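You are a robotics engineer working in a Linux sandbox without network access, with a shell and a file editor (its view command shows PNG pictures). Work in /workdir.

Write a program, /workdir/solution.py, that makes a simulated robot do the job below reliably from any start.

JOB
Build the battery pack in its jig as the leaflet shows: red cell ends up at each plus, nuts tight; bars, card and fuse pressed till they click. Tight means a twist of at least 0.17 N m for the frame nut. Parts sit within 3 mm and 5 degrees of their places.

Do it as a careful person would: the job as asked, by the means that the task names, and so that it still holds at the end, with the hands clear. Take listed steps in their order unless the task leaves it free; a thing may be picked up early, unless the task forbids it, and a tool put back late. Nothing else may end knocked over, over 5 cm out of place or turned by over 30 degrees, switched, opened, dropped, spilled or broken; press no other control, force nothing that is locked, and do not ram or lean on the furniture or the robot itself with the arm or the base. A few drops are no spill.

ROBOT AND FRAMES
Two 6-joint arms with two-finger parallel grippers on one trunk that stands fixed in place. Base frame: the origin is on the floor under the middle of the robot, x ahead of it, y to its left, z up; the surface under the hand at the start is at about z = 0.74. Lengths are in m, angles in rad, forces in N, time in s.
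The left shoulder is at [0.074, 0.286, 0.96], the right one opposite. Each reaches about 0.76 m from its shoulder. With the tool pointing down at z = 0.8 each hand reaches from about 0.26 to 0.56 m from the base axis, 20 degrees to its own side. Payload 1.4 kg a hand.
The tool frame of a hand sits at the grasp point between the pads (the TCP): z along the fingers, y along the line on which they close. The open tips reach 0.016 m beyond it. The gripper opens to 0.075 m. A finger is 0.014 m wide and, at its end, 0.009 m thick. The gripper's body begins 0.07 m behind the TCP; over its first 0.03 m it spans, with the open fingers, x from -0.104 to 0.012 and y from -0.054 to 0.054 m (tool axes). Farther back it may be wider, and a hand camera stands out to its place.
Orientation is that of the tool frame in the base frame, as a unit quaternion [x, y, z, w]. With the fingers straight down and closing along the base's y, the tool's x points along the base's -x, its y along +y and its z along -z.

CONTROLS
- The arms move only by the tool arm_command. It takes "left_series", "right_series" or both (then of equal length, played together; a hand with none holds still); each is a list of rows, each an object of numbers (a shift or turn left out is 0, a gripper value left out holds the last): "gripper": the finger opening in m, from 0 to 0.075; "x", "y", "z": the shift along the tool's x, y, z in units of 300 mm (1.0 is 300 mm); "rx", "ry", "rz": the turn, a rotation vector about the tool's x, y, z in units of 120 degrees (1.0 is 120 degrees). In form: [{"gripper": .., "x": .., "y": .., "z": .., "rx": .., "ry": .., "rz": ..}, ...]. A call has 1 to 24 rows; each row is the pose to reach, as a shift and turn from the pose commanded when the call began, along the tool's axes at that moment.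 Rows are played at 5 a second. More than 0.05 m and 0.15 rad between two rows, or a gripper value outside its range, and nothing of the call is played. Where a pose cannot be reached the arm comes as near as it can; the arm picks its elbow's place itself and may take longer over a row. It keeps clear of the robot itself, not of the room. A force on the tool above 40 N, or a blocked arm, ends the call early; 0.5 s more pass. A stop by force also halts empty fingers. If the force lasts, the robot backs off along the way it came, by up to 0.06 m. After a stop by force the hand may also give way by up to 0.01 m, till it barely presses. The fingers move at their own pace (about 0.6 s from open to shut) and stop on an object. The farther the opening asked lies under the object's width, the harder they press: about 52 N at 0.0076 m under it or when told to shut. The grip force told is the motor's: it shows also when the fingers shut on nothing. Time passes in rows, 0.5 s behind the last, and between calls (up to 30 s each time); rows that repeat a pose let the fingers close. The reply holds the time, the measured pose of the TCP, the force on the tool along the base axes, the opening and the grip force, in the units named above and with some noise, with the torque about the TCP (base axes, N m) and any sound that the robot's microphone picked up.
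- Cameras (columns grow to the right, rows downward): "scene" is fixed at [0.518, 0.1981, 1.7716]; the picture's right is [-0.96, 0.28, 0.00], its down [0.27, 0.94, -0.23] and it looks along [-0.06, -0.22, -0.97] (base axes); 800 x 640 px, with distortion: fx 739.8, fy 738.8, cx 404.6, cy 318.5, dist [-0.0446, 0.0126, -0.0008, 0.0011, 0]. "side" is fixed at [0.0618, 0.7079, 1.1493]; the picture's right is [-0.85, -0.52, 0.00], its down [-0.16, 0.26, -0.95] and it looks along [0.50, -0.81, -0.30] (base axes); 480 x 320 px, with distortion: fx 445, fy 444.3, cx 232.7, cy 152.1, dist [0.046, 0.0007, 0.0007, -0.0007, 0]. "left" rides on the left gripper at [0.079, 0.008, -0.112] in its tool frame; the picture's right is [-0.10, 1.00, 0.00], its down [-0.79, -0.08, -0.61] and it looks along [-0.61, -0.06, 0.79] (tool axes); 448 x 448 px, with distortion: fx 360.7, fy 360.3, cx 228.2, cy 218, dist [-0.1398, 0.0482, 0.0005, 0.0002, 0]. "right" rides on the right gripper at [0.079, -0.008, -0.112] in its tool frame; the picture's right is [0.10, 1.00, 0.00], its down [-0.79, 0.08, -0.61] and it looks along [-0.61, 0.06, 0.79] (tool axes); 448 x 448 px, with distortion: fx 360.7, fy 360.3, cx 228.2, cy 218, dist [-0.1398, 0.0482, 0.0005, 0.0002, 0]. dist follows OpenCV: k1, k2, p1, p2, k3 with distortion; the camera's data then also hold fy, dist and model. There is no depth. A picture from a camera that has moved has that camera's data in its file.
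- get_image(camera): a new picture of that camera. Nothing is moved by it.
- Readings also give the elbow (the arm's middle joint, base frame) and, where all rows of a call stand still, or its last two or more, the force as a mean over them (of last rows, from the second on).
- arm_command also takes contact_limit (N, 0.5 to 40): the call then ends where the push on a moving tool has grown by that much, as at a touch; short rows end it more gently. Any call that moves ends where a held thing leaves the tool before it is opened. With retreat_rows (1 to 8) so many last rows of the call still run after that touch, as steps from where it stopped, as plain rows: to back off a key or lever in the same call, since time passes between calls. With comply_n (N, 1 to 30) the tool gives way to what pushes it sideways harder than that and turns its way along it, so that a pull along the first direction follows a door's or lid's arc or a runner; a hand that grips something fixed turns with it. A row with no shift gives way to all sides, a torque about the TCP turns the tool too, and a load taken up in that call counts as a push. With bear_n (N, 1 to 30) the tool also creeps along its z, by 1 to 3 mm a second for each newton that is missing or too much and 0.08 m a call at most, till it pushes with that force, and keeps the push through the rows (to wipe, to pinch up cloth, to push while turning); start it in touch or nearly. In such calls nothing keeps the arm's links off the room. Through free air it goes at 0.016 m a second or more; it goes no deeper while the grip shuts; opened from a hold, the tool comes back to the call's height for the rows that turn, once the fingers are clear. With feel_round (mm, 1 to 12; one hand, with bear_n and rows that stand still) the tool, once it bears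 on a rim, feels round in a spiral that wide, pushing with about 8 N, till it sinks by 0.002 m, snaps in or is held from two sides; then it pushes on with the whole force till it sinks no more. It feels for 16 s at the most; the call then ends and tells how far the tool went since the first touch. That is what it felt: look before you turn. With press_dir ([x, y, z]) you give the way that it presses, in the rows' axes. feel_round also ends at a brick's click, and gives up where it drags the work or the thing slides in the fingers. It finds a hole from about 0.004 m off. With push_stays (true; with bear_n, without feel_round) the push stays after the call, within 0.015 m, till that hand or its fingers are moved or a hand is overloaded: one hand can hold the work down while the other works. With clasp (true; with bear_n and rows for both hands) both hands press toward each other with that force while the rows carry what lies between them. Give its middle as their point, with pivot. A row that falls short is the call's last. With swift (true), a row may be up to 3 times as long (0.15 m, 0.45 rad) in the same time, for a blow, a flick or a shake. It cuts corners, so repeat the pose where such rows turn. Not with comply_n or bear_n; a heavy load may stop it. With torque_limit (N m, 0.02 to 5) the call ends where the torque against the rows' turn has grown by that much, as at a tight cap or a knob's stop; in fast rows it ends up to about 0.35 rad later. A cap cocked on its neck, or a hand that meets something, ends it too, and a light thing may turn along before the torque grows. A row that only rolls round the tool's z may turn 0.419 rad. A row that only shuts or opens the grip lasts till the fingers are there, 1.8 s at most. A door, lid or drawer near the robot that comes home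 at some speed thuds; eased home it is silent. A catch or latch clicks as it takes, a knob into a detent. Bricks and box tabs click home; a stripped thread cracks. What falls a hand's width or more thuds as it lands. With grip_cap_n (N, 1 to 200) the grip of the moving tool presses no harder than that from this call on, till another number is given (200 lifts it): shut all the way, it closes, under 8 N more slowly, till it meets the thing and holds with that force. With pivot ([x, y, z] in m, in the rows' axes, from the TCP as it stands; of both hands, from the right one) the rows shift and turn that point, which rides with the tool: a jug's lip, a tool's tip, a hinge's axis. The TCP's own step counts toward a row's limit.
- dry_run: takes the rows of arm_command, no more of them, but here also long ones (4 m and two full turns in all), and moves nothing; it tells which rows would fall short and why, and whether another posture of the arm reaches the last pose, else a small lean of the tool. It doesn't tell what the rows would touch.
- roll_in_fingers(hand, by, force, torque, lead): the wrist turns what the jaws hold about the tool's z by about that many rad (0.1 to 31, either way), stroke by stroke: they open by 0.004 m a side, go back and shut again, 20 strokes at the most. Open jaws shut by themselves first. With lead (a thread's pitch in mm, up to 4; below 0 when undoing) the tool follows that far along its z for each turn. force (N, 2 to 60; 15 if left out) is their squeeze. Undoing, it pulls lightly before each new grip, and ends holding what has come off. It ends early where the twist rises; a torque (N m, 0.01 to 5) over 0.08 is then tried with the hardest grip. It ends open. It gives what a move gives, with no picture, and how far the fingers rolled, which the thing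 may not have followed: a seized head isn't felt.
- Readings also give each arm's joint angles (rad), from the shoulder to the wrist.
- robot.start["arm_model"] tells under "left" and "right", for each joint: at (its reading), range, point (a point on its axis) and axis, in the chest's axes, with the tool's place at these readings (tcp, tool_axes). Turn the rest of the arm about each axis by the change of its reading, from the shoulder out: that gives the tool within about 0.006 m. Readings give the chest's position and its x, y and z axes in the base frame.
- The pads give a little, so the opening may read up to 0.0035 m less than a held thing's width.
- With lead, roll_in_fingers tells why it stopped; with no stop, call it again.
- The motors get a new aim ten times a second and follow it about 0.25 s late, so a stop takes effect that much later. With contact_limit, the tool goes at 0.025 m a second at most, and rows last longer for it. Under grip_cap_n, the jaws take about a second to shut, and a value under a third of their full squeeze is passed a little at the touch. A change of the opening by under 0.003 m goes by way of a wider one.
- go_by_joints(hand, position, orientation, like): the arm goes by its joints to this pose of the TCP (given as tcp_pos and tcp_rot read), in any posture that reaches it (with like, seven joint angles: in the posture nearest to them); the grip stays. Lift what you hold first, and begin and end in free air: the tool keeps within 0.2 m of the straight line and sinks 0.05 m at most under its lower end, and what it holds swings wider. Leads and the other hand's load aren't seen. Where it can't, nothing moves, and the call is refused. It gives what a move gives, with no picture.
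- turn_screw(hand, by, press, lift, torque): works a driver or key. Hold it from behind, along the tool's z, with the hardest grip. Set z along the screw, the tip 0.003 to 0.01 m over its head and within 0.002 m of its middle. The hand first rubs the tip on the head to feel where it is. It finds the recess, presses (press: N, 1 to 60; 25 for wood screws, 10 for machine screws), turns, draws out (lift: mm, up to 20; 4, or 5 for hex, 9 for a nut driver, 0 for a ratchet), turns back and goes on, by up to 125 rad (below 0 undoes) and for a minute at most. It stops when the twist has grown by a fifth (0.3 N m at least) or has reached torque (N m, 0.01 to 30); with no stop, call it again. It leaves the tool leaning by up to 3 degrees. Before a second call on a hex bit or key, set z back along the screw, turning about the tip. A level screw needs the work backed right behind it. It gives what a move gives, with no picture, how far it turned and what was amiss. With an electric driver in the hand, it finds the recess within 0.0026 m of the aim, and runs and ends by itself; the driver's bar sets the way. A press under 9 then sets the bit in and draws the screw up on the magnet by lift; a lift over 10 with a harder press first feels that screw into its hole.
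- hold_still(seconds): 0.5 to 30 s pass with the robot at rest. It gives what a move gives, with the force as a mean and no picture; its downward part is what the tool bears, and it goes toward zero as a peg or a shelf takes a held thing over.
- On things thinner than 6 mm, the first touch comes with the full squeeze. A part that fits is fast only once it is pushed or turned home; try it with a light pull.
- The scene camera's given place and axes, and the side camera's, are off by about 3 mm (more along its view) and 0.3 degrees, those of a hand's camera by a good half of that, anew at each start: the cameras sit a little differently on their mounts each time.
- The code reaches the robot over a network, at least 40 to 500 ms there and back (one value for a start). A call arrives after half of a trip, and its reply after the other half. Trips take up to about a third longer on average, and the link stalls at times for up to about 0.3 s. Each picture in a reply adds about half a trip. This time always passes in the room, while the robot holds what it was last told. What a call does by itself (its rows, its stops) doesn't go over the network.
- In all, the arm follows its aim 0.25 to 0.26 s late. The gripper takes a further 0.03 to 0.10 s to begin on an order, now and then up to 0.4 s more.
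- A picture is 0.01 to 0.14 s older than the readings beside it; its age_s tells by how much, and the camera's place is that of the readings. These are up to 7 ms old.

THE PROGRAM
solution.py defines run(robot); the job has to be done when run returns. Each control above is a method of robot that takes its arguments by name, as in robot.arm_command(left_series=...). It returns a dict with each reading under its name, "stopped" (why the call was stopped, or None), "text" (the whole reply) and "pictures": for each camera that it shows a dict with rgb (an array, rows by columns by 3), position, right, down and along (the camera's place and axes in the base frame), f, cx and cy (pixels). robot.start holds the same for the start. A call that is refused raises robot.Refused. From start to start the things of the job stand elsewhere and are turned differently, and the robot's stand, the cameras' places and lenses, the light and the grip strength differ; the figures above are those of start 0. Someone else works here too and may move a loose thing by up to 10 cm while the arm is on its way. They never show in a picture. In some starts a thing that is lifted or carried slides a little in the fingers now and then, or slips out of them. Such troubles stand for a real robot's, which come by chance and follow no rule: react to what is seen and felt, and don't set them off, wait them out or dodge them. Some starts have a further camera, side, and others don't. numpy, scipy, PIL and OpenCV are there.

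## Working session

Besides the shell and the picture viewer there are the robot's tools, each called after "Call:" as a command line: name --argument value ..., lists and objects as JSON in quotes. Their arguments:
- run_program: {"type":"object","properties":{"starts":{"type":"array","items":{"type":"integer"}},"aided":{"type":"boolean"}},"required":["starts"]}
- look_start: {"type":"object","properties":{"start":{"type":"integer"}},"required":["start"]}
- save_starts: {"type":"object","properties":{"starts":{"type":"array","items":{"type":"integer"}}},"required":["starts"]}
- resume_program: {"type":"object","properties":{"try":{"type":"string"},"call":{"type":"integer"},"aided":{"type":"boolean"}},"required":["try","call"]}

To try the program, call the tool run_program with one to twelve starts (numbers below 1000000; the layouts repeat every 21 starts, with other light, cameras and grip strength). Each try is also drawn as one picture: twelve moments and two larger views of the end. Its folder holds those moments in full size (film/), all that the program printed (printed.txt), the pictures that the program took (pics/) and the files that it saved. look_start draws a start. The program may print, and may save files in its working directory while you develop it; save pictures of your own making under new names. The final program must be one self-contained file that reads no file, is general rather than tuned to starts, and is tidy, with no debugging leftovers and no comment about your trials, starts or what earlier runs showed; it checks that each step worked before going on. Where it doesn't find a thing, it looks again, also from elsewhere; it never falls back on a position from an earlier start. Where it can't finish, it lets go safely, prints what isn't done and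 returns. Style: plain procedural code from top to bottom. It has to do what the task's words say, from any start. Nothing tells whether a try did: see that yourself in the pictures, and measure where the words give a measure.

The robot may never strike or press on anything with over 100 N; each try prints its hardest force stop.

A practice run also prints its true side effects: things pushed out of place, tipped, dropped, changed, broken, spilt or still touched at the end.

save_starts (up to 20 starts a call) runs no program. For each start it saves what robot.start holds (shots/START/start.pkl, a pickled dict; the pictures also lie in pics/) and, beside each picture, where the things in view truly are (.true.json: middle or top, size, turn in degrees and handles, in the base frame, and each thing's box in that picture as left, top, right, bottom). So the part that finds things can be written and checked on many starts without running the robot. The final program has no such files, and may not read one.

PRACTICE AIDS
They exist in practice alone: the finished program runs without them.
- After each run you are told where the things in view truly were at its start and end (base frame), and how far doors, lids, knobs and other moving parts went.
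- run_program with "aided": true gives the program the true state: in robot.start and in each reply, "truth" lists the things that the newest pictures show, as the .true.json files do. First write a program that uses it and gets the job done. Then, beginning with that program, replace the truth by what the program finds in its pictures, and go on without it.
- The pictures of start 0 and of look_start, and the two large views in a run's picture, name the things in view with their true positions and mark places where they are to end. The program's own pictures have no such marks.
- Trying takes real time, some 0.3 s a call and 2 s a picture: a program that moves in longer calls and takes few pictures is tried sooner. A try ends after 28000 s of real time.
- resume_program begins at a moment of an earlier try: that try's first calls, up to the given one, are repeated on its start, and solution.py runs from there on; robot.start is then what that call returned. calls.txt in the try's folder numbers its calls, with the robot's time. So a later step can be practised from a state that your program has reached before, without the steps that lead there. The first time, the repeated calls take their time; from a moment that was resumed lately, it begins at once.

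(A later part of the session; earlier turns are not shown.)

Call:
run_program --starts '[50,56]'

```text
start 50: the program ran to its end; ended at 268 s after 160 calls; force stops 0; side effects: none; picture: runs/021_start50/film.png
truly, at the start (base frame, m): 
truly, at the end (base frame, m): 
body; short by 0.061 m and 0.122 rad; no clear po", "4 (row 4: the arm would meet the robot's body; short by 0.063 m and 0.192 rad; no clear po"]
DRY 0 60 114 ["4 (row 4: the arm would meet the robot's body; short by 0.061 m and 0.14 rad; no clear pos", "4 (row 4: the arm would meet the robot's body; short by 0.061 m and 0.175 rad; no clear po"]
DRY 0 65 104 ["4 (row 4: the arm would meet the robot's body; short by 0.062 m and 0.14 rad; no clear pos", "4 (row 4: the arm would meet the robot's body; short by 0.034 m and 0.105 rad; no clear po"]
DRY 0 70 96 ["4 (row 4: the arm would meet the robot's body; short by 0.029 m and 0.07 rad; no clear pos", "4 (row 4: the arm would meet the robot's body; short by 0.023 m and 0.07 rad; no clear pos"]
DRY 20 45 148 ["4 (row 4: the arm would meet the robot's body; short by 0.027 m and 0.052 rad; no clear po", "4 (row 4: the arm would meet the robot's body; short by 0.029 m and 0.07 rad; no clear pos"]
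DRY 20 50 147 ["4 (row 4: the arm would meet the robot's body; short by 0.03 m and 0.052 rad; no clear pos", "4 (row 4: the arm would meet the robot's body; short by 0.032 m and 0.087 rad; no clear po"]
DRY 20 55 144 ["4 (row 4: the arm would meet the robot's body; short by 0.031 m and 0.052 rad; no clear po", "4 (row 4: the arm would meet the robot's body; short by 0.03 m and 0.087 rad; no clear pos"]
DRY 20 60 134 ["4 (row 4: the arm would meet the robot's body; short by 0.032 m and 0.07 rad; no clear pos", "4 (row 4: the arm would meet the robot's body; short by 0.03 m and 0.087 rad; no clear pos"]
DRY 20 65 124 ['ok', 'ok']
DRY 20 70 116 ['ok', "4 (row 4: the arm would meet the robot's body; short by 0.018 m and 0.052 rad; no clear po"]
DRY 40 45 168 ['ok', 'ok']
DRY 40 50 167 ['ok', 'ok']
DRY 40 55 164 ['ok', 'ok']
DRY 40 60 154 ['ok', 'ok']
DRY 40 65 144 ['ok', 'ok']
DRY 40 70 136 ['ok', "4 (row 4: the arm would meet the robot's body; short by 0.007 m and 0.017 rad; no clear po"]
PROBE 0 5 True [-1.0 5.5 17.4] [-0.4 5.0 17.2]
PROBE 0 7 True [0.5 7.4 17.0] [0.6 7.1 17.1]
PROBE 0 9 True [-0.7 7.9 17.1] [0.2 7.1 17.1]
PROBE 0 11 False [0.5 12.0 -8.5] [0.5 11.7 -8.9]
PROBE 0 13 True [-0.4 13.2 -11.0] [0.3 12.4 -10.8]
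PROBE 0 16 True [-0.5 16.1 -10.6] [0.1 15.4 -10.7]
PROBE 0 18 True [0.2 18.4 -13.4] [-0.1 17.9 -13.4]
PROBE 0 20 True [-0.3 22.1 -33.5] [0.0 21.4 -33.4]
PROBE 0 23 True [-0.1 22.2 -33.4] [-0.2 21.8 -33.3]
PROBE 0 26 True [0.6 26.0 -35.0] [-0.1 25.7 -35.0]
PROBE 0 29 True [0.3 29.9 -62.8] [-0.1 29.4 -62.8]

start 56: the program ran to its end; ended at 275 s after 199 calls; force stops 0; side effects: none; picture: runs/021_start56/film.png
truly, at the start (base frame, m): 
truly, at the end (base frame, m): 
ad; no clear postur', "4 (row 4: the arm would meet the robot's body; short by 0.026 m and 0.489 rad; no clear po"]
DRY 20 50 141 ['4 (row 4: the arm would meet the other arm; short by 0.084 m and 0.157 rad; no clear postu', "4 (row 3: the arm would meet the robot's body; short by 0.002 m and 0.052 rad; no clear po"]
DRY 20 55 138 ['4 (row 4: the arm would meet the other arm; short by 0.1 m and 0.209 rad; no clear posture', "4 (row 3: the arm would meet the robot's body; short by 0.003 m and 0.07 rad; no clear pos"]
DRY 20 60 127 ['4 (row 4: the arm would meet the other arm; short by 0.117 m and 0.262 rad; no clear postu', "4 (row 4: the arm would meet the robot's body; short by 0.029 m and 0.559 rad; another pos"]
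DRY 20 65 118 ['4 (row 4: the arm would meet the other arm; short by 0.131 m and 0.279 rad; another postur', "4 (row 4: the arm would meet the robot's body; short by 0.029 m and 0.559 rad; another pos"]
DRY 20 70 110 ['4 (row 4: the arm would meet the other arm; short by 0.146 m and 0.349 rad; no clear postu', "4 (row 4: the arm would meet the robot's body; short by 0.008 m and 0.14 rad; no clear pos"]
DRY 40 45 162 ['4 (row 4: the arm would meet the other arm; short by 0.106 m and 0.192 rad; no clear postu', 'ok']
DRY 40 50 161 ['4 (row 4: the arm would meet the other arm; short by 0.08 m and 0.157 rad; no clear postur', 'ok']
DRY 40 55 158 ['4 (row 4: the arm would meet the other arm; short by 0.088 m and 0.175 rad; no clear postu', 'ok']
DRY 40 60 147 ['4 (row 4: the arm would meet the other arm; short by 0.104 m and 0.209 rad; another postur', 'ok']
DRY 40 65 138 ['4 (row 4: the arm would meet the other arm; short by 0.118 m and 0.262 rad; another postur', 'ok']
DRY 40 70 130 ['4 (row 4: the arm would meet the other arm; short by 0.131 m and 0.279 rad; no clear postu', "4 (row 4: the arm would meet the robot's body; short by 0.003 m and 0.052 rad; no clear po"]
PROBE 0 6 True [-0.7 6.3 16.8] [-1.2 6.6 16.9]
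PROBE 0 8 True [-0.5 7.5 16.6] [0.6 7.9 16.8]
PROBE 0 10 True [-0.1 9.3 16.5] [0.7 9.6 16.6]
PROBE 0 12 False [-0.2 13.0 -7.7] [0.5 13.3 -7.6]
PROBE 0 14 True [0.6 14.8 -11.2] [0.7 15.2 -11.0]
PROBE 0 17 True [-0.2 17.3 -14.0] [0.6 18.0 -13.8]
PROBE 0 21 True [-0.1 20.9 -33.8] [0.1 22.0 -33.8]
PROBE 0 24 True [0.5 24.5 -48.0] [1.5 25.5 -47.7]
PROBE 0 27 False [-0.7 27.5 -55.7] [-0.1 28.2 -55.2]
PROBE 8 0 True [8.0 0.4 16.1] [8.8 0.8 16.5]
PROBE 10 0 False [10.5 -1.6 -7.3] [11.1 -1.1 -7.2]
PROBE 12 0 True [11.9 0.3 -11.6] [13.0 0.6 -11.5]
```

View /workdir/v/a.png

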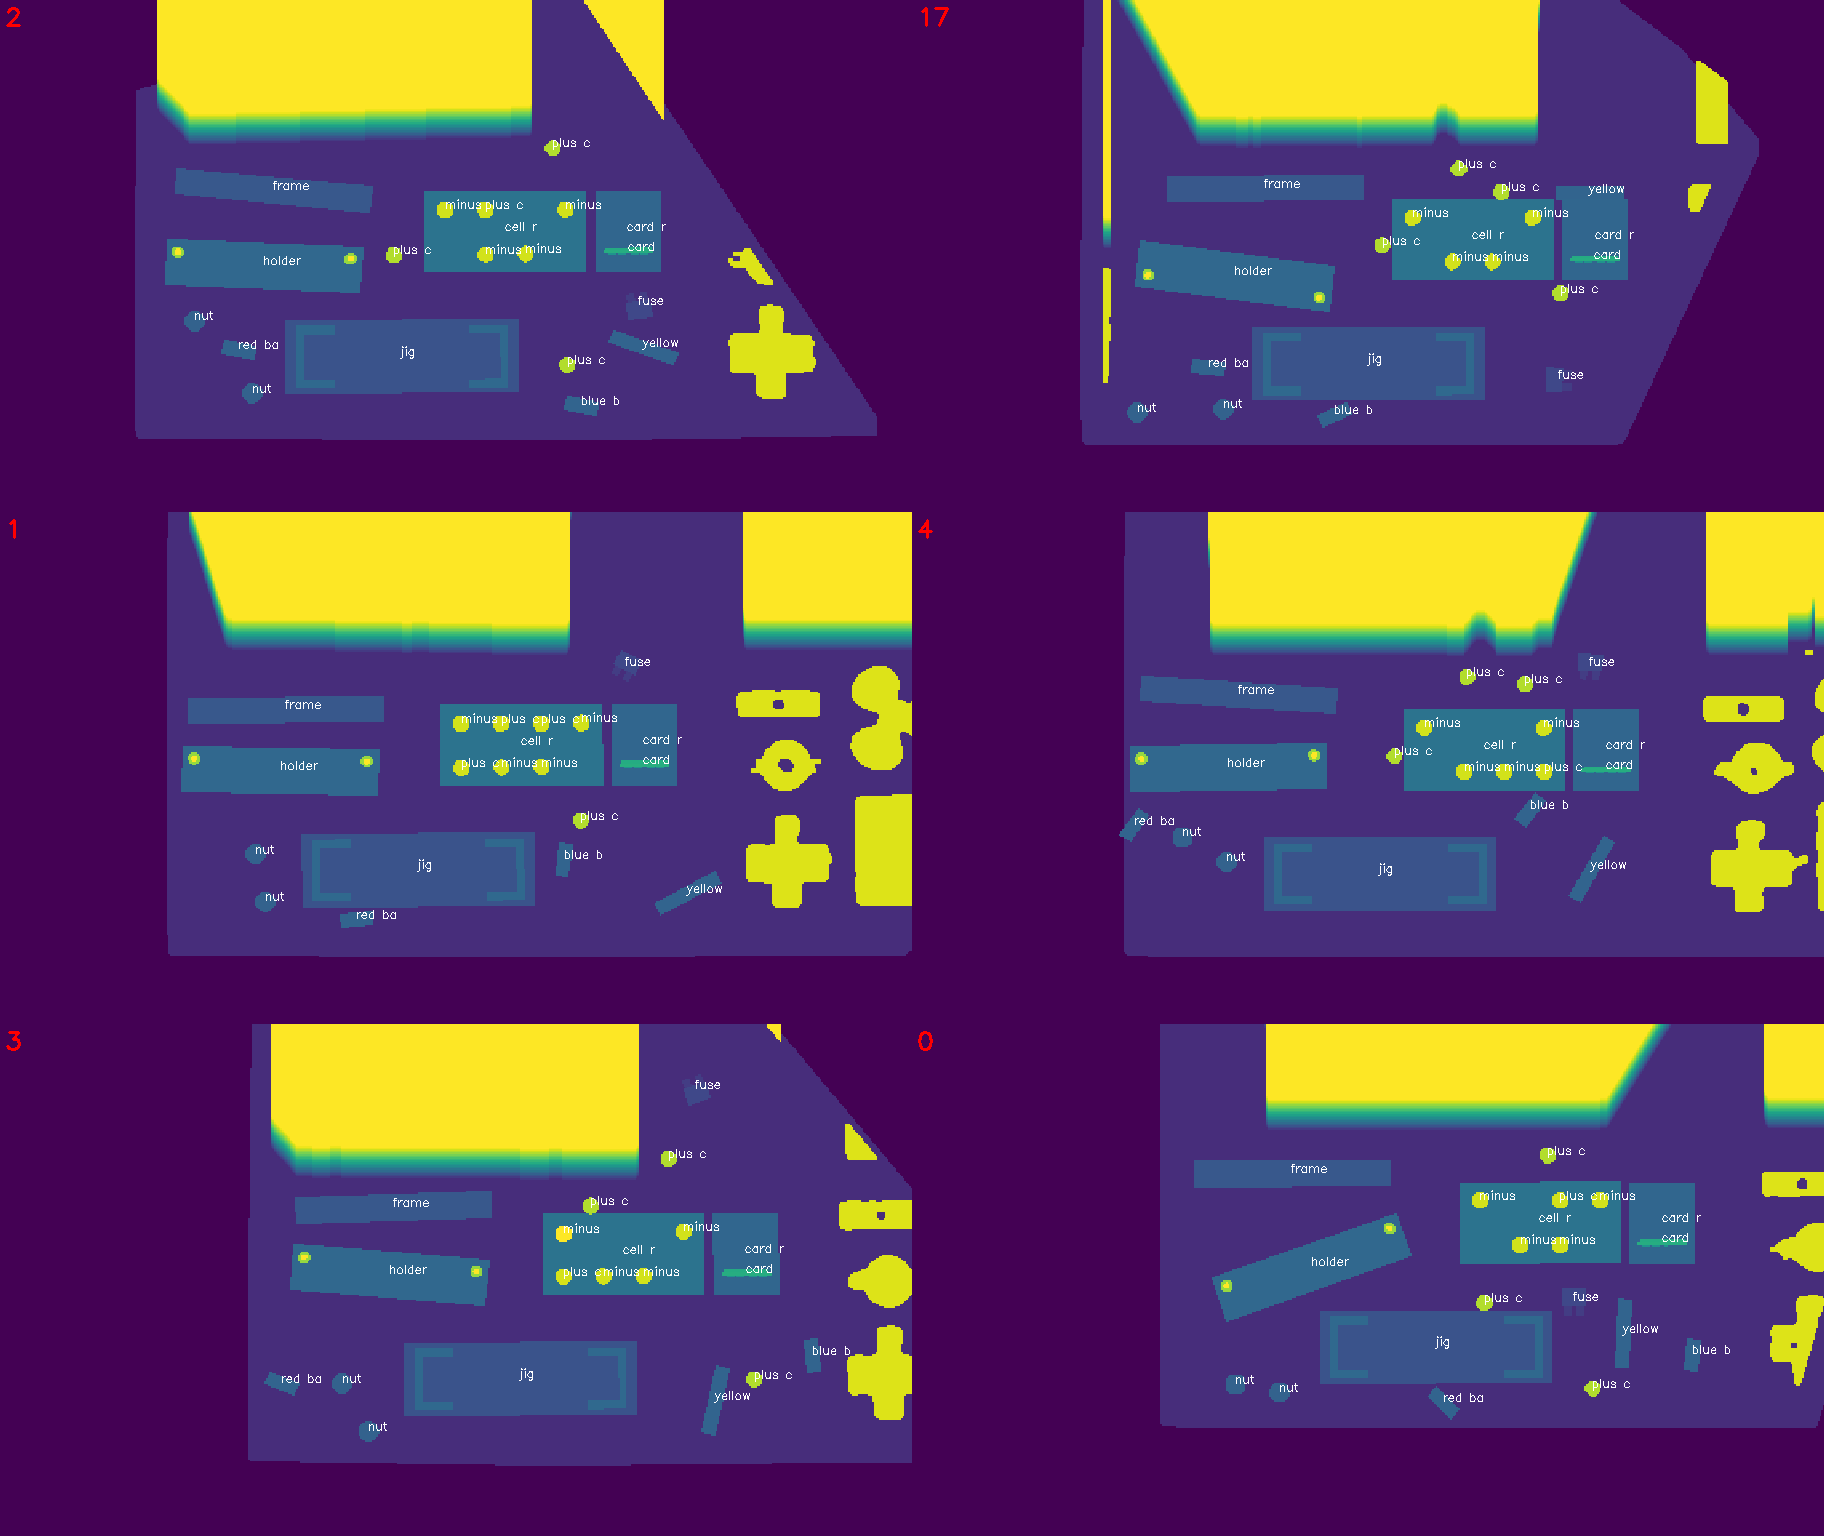

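```bash
cd /workdir; grep -h "^holder\|^DRY" runs/021_start50/log.txt runs/021_start56/log.txt | sed "s/the arm would meet the//g; s/no clear po[a-z]*//g" | cut -c1-190; cat dev/dry.py; cat d1.py | head -40; grep -a "row 4" runs/021_start50/calls.txt | head -3; head -c 600 runs/021_start50/calls.txt
```

```text
holder [318.8 -122.1 749.2] -0.19943196087116322
DRY 0 45 128 ["4 (row 4:  robot's body; short by 0.058 m and 0.087 rad; ", "4 (row 4:  robot's body; short by 0.062 m and 0.157 rad; "]
DRY 0 50 127 ["4 (row 4:  robot's body; short by 0.061 m and 0.122 rad; ", "4 (row 4:  robot's body; short by 0.065 m and 0.192 rad; "]
DRY 0 55 124 ["4 (row 4:  robot's body; short by 0.061 m and 0.122 rad; ", "4 (row 4:  robot's body; short by 0.063 m and 0.192 rad; "]
DRY 0 60 114 ["4 (row 4:  robot's body; short by 0.061 m and 0.14 rad; ", "4 (row 4:  robot's body; short by 0.061 m and 0.175 rad; "]
DRY 0 65 104 ["4 (row 4:  robot's body; short by 0.062 m and 0.14 rad; ", "4 (row 4:  robot's body; short by 0.034 m and 0.105 rad; "]
DRY 0 70 96 ["4 (row 4:  robot's body; short by 0.029 m and 0.07 rad; ", "4 (row 4:  robot's body; short by 0.023 m and 0.07 rad; "]
DRY 20 45 148 ["4 (row 4:  robot's body; short by 0.027 m and 0.052 rad; ", "4 (row 4:  robot's body; short by 0.029 m and 0.07 rad; "]
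DRY 20 50 147 ["4 (row 4:  robot's body; short by 0.03 m and 0.052 rad; ", "4 (row 4:  robot's body; short by 0.032 m and 0.087 rad; "]
DRY 20 55 144 ["4 (row 4:  robot's body; short by 0.031 m and 0.052 rad; ", "4 (row 4:  robot's body; short by 0.03 m and 0.087 rad; "]
DRY 20 60 134 ["4 (row 4:  robot's body; short by 0.032 m and 0.07 rad; ", "4 (row 4:  robot's body; short by 0.03 m and 0.087 rad; "]
DRY 20 65 124 ['ok', 'ok']
DRY 20 70 116 ['ok', "4 (row 4:  robot's body; short by 0.018 m and 0.052 rad; "]
DRY 40 45 168 ['ok', 'ok']
DRY 40 50 167 ['ok', 'ok']
DRY 40 55 164 ['ok', 'ok']
DRY 40 60 154 ['ok', 'ok']
DRY 40 65 144 ['ok', 'ok']
DRY 40 70 136 ['ok', "4 (row 4:  robot's body; short by 0.007 m and 0.017 rad; "]
holder [313.5 -108.0 745.9] 0.8075571059650436
DRY 0 45 122 ['4 (row 4:  other arm; short by 0.093 m and 0.175 rad; ', "4 (row 3:  robot's body; short by 0.01 m and 0.227 rad; "]
DRY 0 50 121 ['4 (row 4:  other arm; short by 0.092 m and 0.192 rad; ', "4 (row 3:  robot's body; short by 0.011 m and 0.244 rad; "]
DRY 0 55 118 ['4 (row 4:  other arm; short by 0.111 m and 0.227 rad; ', "4 (row 3:  robot's body; short by 0.011 m and 0.262 rad; "]
DRY 0 60 107 ['4 (row 4:  other arm; short by 0.128 m and 0.279 rad; ', "4 (row 3:  robot's body; short by 0.011 m and 0.262 rad; "]
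DRY 0 65 98 ['4 (row 4:  other arm; short by 0.146 m and 0.332 rad; ', "4 (row 3:  robot's body; short by 0.011 m and 0.244 rad; "]
DRY 0 70 90 ['4 (row 4:  other arm; short by 0.16 m and 0.384 rad; ', "4 (row 3:  robot's body; short by 0.01 m and 0.209 rad; "]
DRY 20 45 142 ['4 (row 4:  other arm; short by 0.085 m and 0.14 rad; ', "4 (row 4:  robot's body; short by 0.026 m and 0.489 rad; "]
DRY 20 50 141 ['4 (row 4:  other arm; short by 0.084 m and 0.157 rad; ', "4 (row 3:  robot's body; short by 0.002 m and 0.052 rad; "]
DRY 20 55 138 ['4 (row 4:  other arm; short by 0.1 m and 0.209 rad; ', "4 (row 3:  robot's body; short by 0.003 m and 0.07 rad; "]
DRY 20 60 127 ['4 (row 4:  other arm; short by 0.117 m and 0.262 rad; ', "4 (row 4:  robot's body; short by 0.029 m and 0.559 rad; another pos"]
DRY 20 65 118 ['4 (row 4:  other arm; short by 0.131 m and 0.279 rad; another postur', "4 (row 4:  robot's body; short by 0.029 m and 0.559 rad; another pos"]
DRY 20 70 110 ['4 (row 4:  other arm; short by 0.146 m and 0.349 rad; ', "4 (row 4:  robot's body; short by 0.008 m and 0.14 rad; "]
DRY 40 45 162 ['4 (row 4:  other arm; short by 0.106 m and 0.192 rad; ', 'ok']
DRY 40 50 161 ['4 (row 4:  other arm; short by 0.08 m and 0.157 rad; ', 'ok']
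DRY 40 55 158 ['4 (row 4:  other arm; short by 0.088 m and 0.175 rad; ', 'ok']
DRY 40 60 147 ['4 (row 4:  other arm; short by 0.104 m and 0.209 rad; another postur', 'ok']
DRY 40 65 138 ['4 (row 4:  other arm; short by 0.118 m and 0.262 rad; another postur', 'ok']
DRY 40 70 130 ['4 (row 4:  other arm; short by 0.131 m and 0.279 rad; ', "4 (row 4:  robot's body; short by 0.003 m and 0.052 rad; "]
import pickle
def run(robot):
    s=robot.start
    world.__dict__.update(state=np.zeros(STATES),spread=np.zeros((STATES,STATES)),used=0,nodes=[],things=[],top=None,strangers=0)
    world.arms=[add_arm('left',1,s),add_arm('right',-1,s)]
    U=np.repeat([300,120*DEG],3)
    def rows(arm,G,n):
        js=np.linspace(joints_for(arm,arm.read),joints_for(arm,G),n+1)[1:]
        return [dict(zip(('x','y','z','rx','ry','rz'),map(float,offset(arm.read,chain(arm,j)[0])/U))) for j in js]
    for a in world.arms:
        r=robot.arm_command(**{a.name+'_series':rows(a,pointing_down((200,a.side*520,980),a.side*50*DEG),24)})
        a.read=read_pose(r,a.name)
    rng=np.random.default_rng(int(abs(s['right_tcp_pos'][0])*1e4)); out=[]
    for a in world.arms:
        r=robot.arm_command(**{a.name+'_series':rows(a,pointing_down((400,a.side*200,900),0),24)}); a.read=read_pose(r,a.name)
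        n=0
        while n<200:
            G=pointing_down((rng.uniform(220,380),a.side*rng.uniform(-150,420),rng.uniform(750,880)),rng.uniform(-150,150)*DEG,rng.uniform(-35,70)*DEG)
            j=joints_for(a,G)
            if np.minimum(j-a.limits[0],a.limits[1]-j).min()<0.05 or j[2]<0.3: continue
            n+=1
            t=robot.dry_run(**{a.name+'_series':rows(a,G,4)})['text']
            out.append((a.name,G,j,t))
            if 'every row' not in t: print(a.name,G[:3,3].round(),j.round(2),t[:300])
        r=robot.arm_command(**{a.name+'_series':rows(a,pointing_down((200,a.side*520,980),a.side*50*DEG),24)}); a.read=read_pose(r,a.name)
    pickle.dump((out,world.arms),open('dry.pkl','wb'))
from lib import *
skin_=hand_skin()
rows=[]
for k in range(3):
    out,arms=pickle.load(open(f'runs/010_start{k}/dry.pkl','rb'))
    for name,G,j,t in out:
        a=[x for x in arms if x.name==name][0]
        bad='every row' not in t
        if bad and '4' not in t.split('(')[0]: continue
        pts=apply(G,[(0,0,0),(0,0,-80),(79,0,-120),(-90,0,-80),(-43,0,-200),a.wrist])
        b=bends(a,G); lean=b[1]+b[2]+b[3]
        neck=a.foot+np.array([np.cos(b[0]),np.sin(b[0]),0])*(a.links[0]+a.links[1]*np.sin(b[1])+a.links[2]*np.sin(b[1]+b[2]))+np.array([0,0,1])*(a.links[1]*np.cos(b[1])+a.links[2]*np.cos(b[1]+b[2]))
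        rows.append((k,a.side,bad,np.vstack([pts,neck]),j,a.foot))
print(arms[0].wrist,arms[0].links,arms[0].foot,arms[0].bends,arms[0].at)
pickle.dump(rows,open('v/dry.pkl','wb'))
ims=[]
for i in (0,1,2,4,5,6):
    im=np.full((800,400,3),255,np.uint8)
    for g in range(0,800,50): cv2.line(im,(0,g),(400,g),(220,220,220)); cv2.line(im,(g,0),(g,800),(220,220,220))
    for k,s,bad,p,j,ft in rows: cv2.circle(im,(int(p[i,0]),int(550-p[i,1]*s)),2,(255,0,0) if bad else (0,160,0),-1)
    cv2.putText(im,str(i),(10,30),0,1,(0,0,0),2); ims.append(im)
save(grid(ims[:1]+ims[2:],5),'v/a.png')
print([r[5] for r in rows[::200]])
1 4.7 s arm_command
2 7.3 s arm_command
3 7.7 s get_image
4 37.5 s arm_command
5 37.8 s get_image
6 41.8 s arm_command
7 42.1 s get_image
8 48.0 s arm_command
9 48.4 s get_image
10 53.0 s arm_command
11 56.2 s arm_command
12 56.5 s get_image
13 60.6 s arm_command
14 60.9 s get_image
15 66.6 s arm_command
16 67.0 s get_image
17 68.3 s get_image
18 72.9 s arm_command
19 78.5 s arm_command
20 78.8 s get_image
21 81.3 s arm_command
22 81.6 s get_image
23 83.5 s arm_command
24 85.0 s arm_command
25 86.7 s arm_command
26 89.9 s arm_command
27 90.2 s get_image
28 92.2 s arm_command
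29 92.5 s get_imag
```

View /workdir/runs/021_start50/film.png

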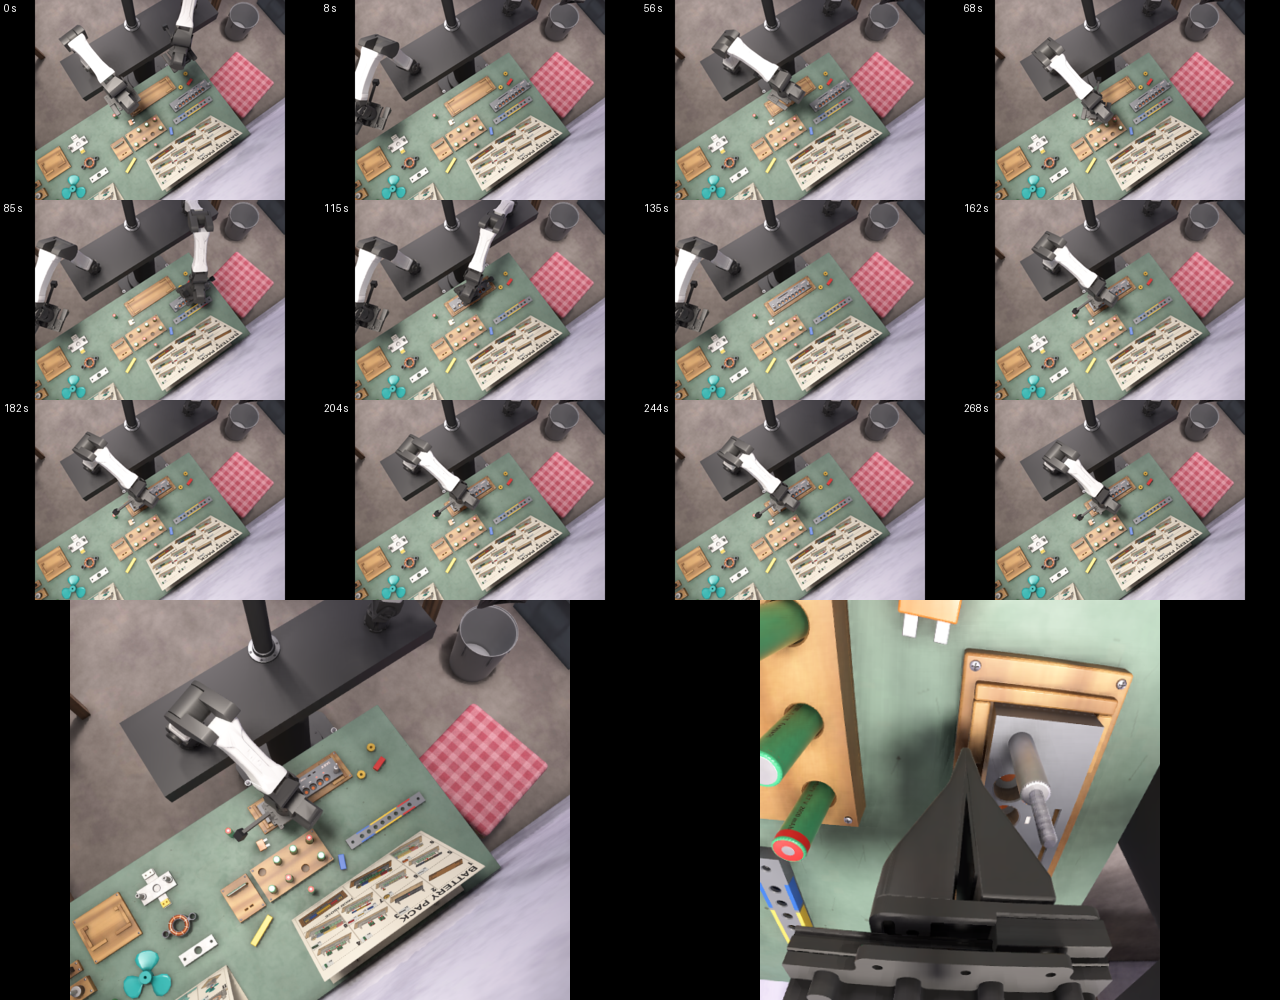

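```bash
cd /workdir; ls; wc -l src/*.py dev/*.py; cat src/a_geom.py src/col.py src/b_parts.py
```

```text
ba0.py
ba1.py
ba2.py
bb0.py
bb1.py
bb2.py
build.py
c1.py
collect.py
cp.py
crop.py
crop2.py
cs.py
cs2.py
cs3.py
d1.py
d2.py
dd.py
dev
e1.py
e2.py
e3.py
e4.py
e5.py
e6.py
e7.py
ed.py
ev.sh
ex.py
fit.py
g1.py
g2.py
k1.py
k2.py
k3.py
k4.py
kin.py
lg.sh
lib.py
mod.py
p1.py
p2.py
p3.py
pics
q.py
q2.py
rk.py
runs
sh.py
shots
solution.py
src
src_014
src_015
src_016
src_019
st.py
start0
t1.py
t2.py
t3.py
t4.py
t5.py
t6.py
t7.py
t8.py
u.py
v
    79 src/a_geom.py
   155 src/b_parts.py
   190 src/c_filter.py
    13 src/col.py
   278 src/d_vision.py
   270 src/e_find.py
   281 src/f_plan.py
   175 src/g_move.py
    27 src/h_seats.py
   142 src/i_look.py
   235 src/j_skills.py
    20 dev/comp.py
    26 dev/dry.py
   102 dev/hooks.py
    45 dev/peck.py
    35 dev/probe.py
     9 dev/run1.py
    33 dev/servo.py
    44 dev/short.py
    19 dev/side.py
  2178 total
"""Builds the battery pack in its jig, step by step as the leaflet shows.

Every part has a small edge-and-colour model. One Kalman filter holds the poses of the parts
together with the errors of the arms and cameras, and each picture updates it. A planner picks
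the hand and the grasp for each part, by way of the table where one grasp will not do.
Lengths are in mm and angles in rad, unless a name says otherwise.
"""
from functools import cache
from types import SimpleNamespace as Record

import cv2
import numpy as np
from scipy.spatial.transform import Rotation

cv2.setNumThreads(1)
DEG = np.pi / 180
world = Record()


class Trouble(Exception):
    """A step did not work out."""


# ---------------------------------------------------------------- poses

def pose(at=(0, 0, 0), turn=(0, 0, 0)):
    matrix = np.eye(4)
    matrix[:3, :3] = cv2.Rodrigues(np.array(turn, float))[0]
    matrix[:3, 3] = at
    return matrix


def pose_of_axes(axes, at):
    u, _, vt = np.linalg.svd(np.transpose(axes))
    matrix = pose(at)
    matrix[:3, :3] = u @ vt
    return matrix


def moved(matrix, step):
    return matrix @ pose(step[:3], step[3:])


def offset(a, b):
    """The shift and turn that lead from pose a to pose b, in a's axes."""
    step = np.linalg.inv(a) @ b
    return np.r_[step[:3, 3], Rotation.from_matrix(step[:3, :3]).as_rotvec()]


def apply(matrix, points):
    return np.asarray(points) @ matrix[:3, :3].T + matrix[:3, 3]


def adjoint(matrix):
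    """Turns a small motion given in this frame into one given in the outer frame."""
    turn = matrix[:3, :3]
    return np.block([[turn, np.cross(matrix[:3, 3], turn.T).T], [np.zeros((3, 3)), turn]])


def raised(matrix, height):
    return pose((0, 0, height)) @ matrix


def pointing_down(at, yaw=0.0, pitch=0.0):
    return pose(at, (0, 0, yaw)) @ pose(turn=(0, np.pi - pitch, 0))


def length(vectors):
    return np.linalg.norm(vectors, axis=-1)


def lattice(*axes):
    return np.stack(np.meshgrid(*axes, indexing="ij"), -1).reshape(-1, len(axes))


def evenly(low, high, step):
    count = max(1, round((high - low) / step))
    return low + (np.arange(count) + 0.5) * (high - low) / count


# For each colour: the line of tints that it takes on in shade, sheen and reflections, the
# width of that line, and how well it fits a spot that the light has washed out.
COLOURS = {"wood": ([(0.12, 0.2), (0.4, 0.52)], 0.08, 0.3),
           "grey": ([(0, -0.03), (0, -0.15)], 0.07, 0.3),
           "green": ([(-1.05, -0.03), (-0.37, 0.07), (-0.05, 0.3)], 0.11, 0),
           "red": ([(0.37, 0.17), (1.35, 0.62)], 0.13, 0),
           "yellow": ([(0.08, 0.4), (0.35, 0.95)], 0.11, 0.5),
           "blue": ([(-0.15, -0.4), (-0.36, -1)], 0.14, 0),
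           "orange": ([(0.14, 0.18), (0.75, 0.85)], 0.1, 0.6),
           "brass": ([(0.12, 0.45), (0.32, 0.68)], 0.1, 0.5),
           "silver": ([(-0.06, 0.02), (0.02, -0.1), (0.08, 0.08)], 0.07, 1)}
TABLE_RGB = np.float32([108, 125, 118])

# ---------------------------------------------------------------- the parts
# A part is made of boxes and upright rods; x is its depth, y its length, z = 0 its underside.
# Very thin ones are prints and hole rims.

def box(x, y, z, colour=None):
    low, high = np.array([np.sort(s) if np.ndim(s) else (-s, s) for s in (x, y, z)], float).T
    return Record(low=low, high=high, colour=colour, round=False)


def rod(x, y, radius, z, colour=None):
    solid = box((x - radius, x + radius), (y - radius, y + radius), z, colour)
    solid.round = True
    return solid


def skin(level):
    return level - 0.1, level + 0.1


def screws(x, y, level):
    return [rod(a * x, b * y, 2.6, skin(level + 0.6)) for a in BOTH for b in BOTH]


def bar(pegs, colour):
    half = 11.2 * pegs - 2.55
    return [box(7.9, half, (5.85, 16.4), colour), box(7.9, half, (3.85, 5.85)),
            *[rod(0, y, 3.3, (0, 3.85)) for y in evenly(-11.2 * pegs, 11.2 * pegs, 22.4)]]


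def cell(band, *top):
    return [rod(0, 0, 9, (0, 64.8), "green"), rod(0, 0, 9.05, band, "red"), *top]


BOTH = (-1, 1)
ROW = 13
POCKETS = [78.4 - 22.4 * i for i in range(8)]
POSTS = (108, -108)
RACK_HOLES = [(a * 27.8, y) for a in BOTH for y in (-75, -25, 25, 75)]
STRIPES = (((47, 88), "red"), (43, "yellow"), ((-88, -47), "blue"))
SOLIDS = {
    "jig": [box(44.7, 144.6, (0, 11), "wood"), *screws(39.5, 139.3, 11)]
    + [box(37.8, (b * 123.7, b * 131.5), (11, 18), "wood") for b in BOTH]
    + [box((a * 29.4, a * 37.8), (b * 85.5, b * 123.7), (11, 18), "wood") for a in BOTH for b in BOTH],
    "cell rack": [box(50, 100.1, (0, 21.7), "wood"), *screws(44, 94, 21.7)]
    + [rod(x, y, 10.3, skin(21.7)) for x, y in RACK_HOLES],
    "card rack": [box(50, 40, (0, 16.9), "wood"), *screws(44, 34, 16.9), box((-26.9, -23.1), 31.8, skin(16.9))]
    + [box((27.5, 31.1), (b * 3.3, b * 12.8), skin(16.9)) for b in BOTH],
    "holder": [box(28.1, 122, (0, 17.7), "grey"), box((-21, -17.3), (-65.6, -4.3), skin(17.7))]
    + [box((-20.8, -17.6), (y - 4, y + 4), skin(17.7)) for y in (42.1, 58.1)]
    + [rod(ROW, y, 9.5, skin(17.7)) for y in POCKETS]
    + [rod(ROW, y, 6.45, (17.7, 61), "grey") for y in POSTS]
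    + [rod(ROW, y, 2.9, (61, 88)) for y in POSTS],
    "frame": [box(15.15, 121.9, (0, 12.3), "grey")]
    + [rod(0, y, 4.8, skin(12.3)) for y in POCKETS] + [rod(0, y, 3.8, skin(12.3)) for y in POSTS]
    + [box((a * 10.85, a * 15.25), y, skin(12.3), colour) for a in BOTH for y, colour in STRIPES]
    + [box(skin(a * 15.15), y, (0, 12.3), colour) for a in BOTH for y, colour in STRIPES],
    "plus cell": cell((58.1, 63.1), rod(0, 0, 8, skin(64.8), "red"), rod(0, 0, 3.5, skin(64.9))),
    "minus cell": cell((1.7, 6.7), rod(0, 0, 7.55, skin(64.8), "silver")),
    "nut": [rod(0, 0, 11.75, (5.9, 15.7), "brass"), rod(0, 0, 6.8, (0, 5.9)), rod(0, 0, 3.8, skin(15.7))],
    "blue bar": bar(2, "blue"),
    "yellow bar": bar(4, "yellow"),
    "red bar": bar(2, "red"),
    "card": [box(0.8, 30.15, (0, 38.3), "green"), box((0.8, 3.35), 27.8, (16.5, 37.4)),
             box(skin(-0.8), 26.4, (0, 9.1))]
    + [box((-3, -0.8), (y - 3.95, y + 3.95), (19.3, 29)) for y in (-20.2, -8.1, 8.1, 20.2)],
    "fuse": [box(3.85, 14.5, (11, 30.6), "orange")]
    + [box(0.45, (b * 4.7, b * 11.5), (0, 11), "silver") for b in BOTH],
}


def is_round(kind):
    return kind.endswith(("cell", "nut"))


def is_print(solid):
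    return min(solid.high - solid.low) < 0.5


def outline_of(solid):
    """The corners of a solid's cross-section."""
    middle, half = (solid.high + solid.low)[:2] / 2, (solid.high - solid.low)[:2] / 2
    if not solid.round:
        return middle + half * np.array([(-1, -1), (1, -1), (1, 1), (-1, 1)])
    angles = np.arange(24) * np.pi / 12
    return middle + 1.005 * half * np.c_[np.cos(angles), np.sin(angles)]


def is_inside(solid, points, margin):
    away = np.abs(points - (solid.high + solid.low) / 2) / ((solid.high - solid.low) / 2 + margin)
    return (away.max(1) < 1) & ((length(away[:, :2]) < 1) | (not solid.round))


def edges_of(solid, step):
    """Rows of point, direction times length, the two face normals, and 1 if it is only a contour."""
    rows, up = [], np.array([0, 0, 1.0])
    size = solid.high - solid.low
    ring = np.c_[outline_of(solid), np.zeros(24 if solid.round else 4)]
    sides = np.roll(ring, -1, 0) - ring
    normals = np.cross(sides, up) / length(sides)[:, None]

    def line(start, along, face, other, contour=0):
        parts = evenly(0, 1, step / length(along))
        rows.extend(np.r_[start + part * along, along / len(parts), face, other, contour] for part in parts)

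    for i, (corner, side) in enumerate(zip(ring, sides)):
        if length(side) > 1 or solid.round:
            line(corner + solid.high[2] * up, side, up, normals[i])
            if size[2] > 1:
                line(corner + solid.low[2] * up, side, -up, normals[i])
        if size[2] > 1:
            line(corner + solid.low[2] * up, size[2] * up, normals[i - 1], normals[i], solid.round)
    return np.array(rows)


def faces_of(solid, step):
    """Rows of point and normal, spread over the surface."""
    rows = []
    for axis in (2,) if solid.round else (0, 1, 2):
        for sign, level in ((-1, solid.low[axis]), (1, solid.high[axis])):
            spans = [[level] if k == axis else evenly(solid.low[k], solid.high[k], step) for k in range(3)]
            rows += [np.r_[point, sign * np.eye(3)[axis]] for point in lattice(*spans)]
    if solid.round and not is_print(solid):
        ring = outline_of(solid)[::2]
        normals = (ring - ring.mean(0)) / length(ring - ring.mean(0))[:, None]
        rows += [np.r_[point, z, normal, 0] for point, normal in zip(0.99 * ring + 0.01 * ring.mean(0), normals)
                 for z in evenly(solid.low[2], solid.high[2], step)]
    rows = np.array(rows)
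    return rows[is_inside(solid, rows[:, :3], 0.01)]


@cache
def shape_of(kind):
    solids = SOLIDS[kind]
    corners = [np.array([(*xy, z) for xy in outline_of(s) for z in (s.low[2], s.high[2])]) for s in solids]
    low, high = np.vstack(corners).min(0), np.vstack(corners).max(0)
    step = 2 if length(high - low) < 100 else 3.5
    edges, probes, colours = [], [], []
    for solid in solids:
        lines, faces = edges_of(solid, step), faces_of(solid, step)
        for other in solids:
            if other is not solid:
                margin = 1.5 * (is_print(other) and not is_print(solid))
                faces = faces[~is_inside(other, faces[:, :3] + 0.05 * faces[:, 3:], margin)]
                covered = is_inside(other, lines[:, :3] + 0.3 * (lines[:, 6:9] - lines[:, 9:12]), 0) & (lines[:, 12] == 0)
                lines[covered, 6:9] = lines[covered, 9:12]
        edges.append(lines)
        if solid.colour:
            probes.append(faces)
            colours += [list(COLOURS).index(solid.colour)] * len(faces)
    return Record(edges=np.vstack(edges), probes=np.vstack(probes), colours=np.array(colours),
                  solids=[s for s in solids if not is_print(s)],
                  corners=[c for c, s in zip(corners, solids) if not is_print(s)],
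                  middle=(low + high) / 2, radius=length(high - low) / 2)
```

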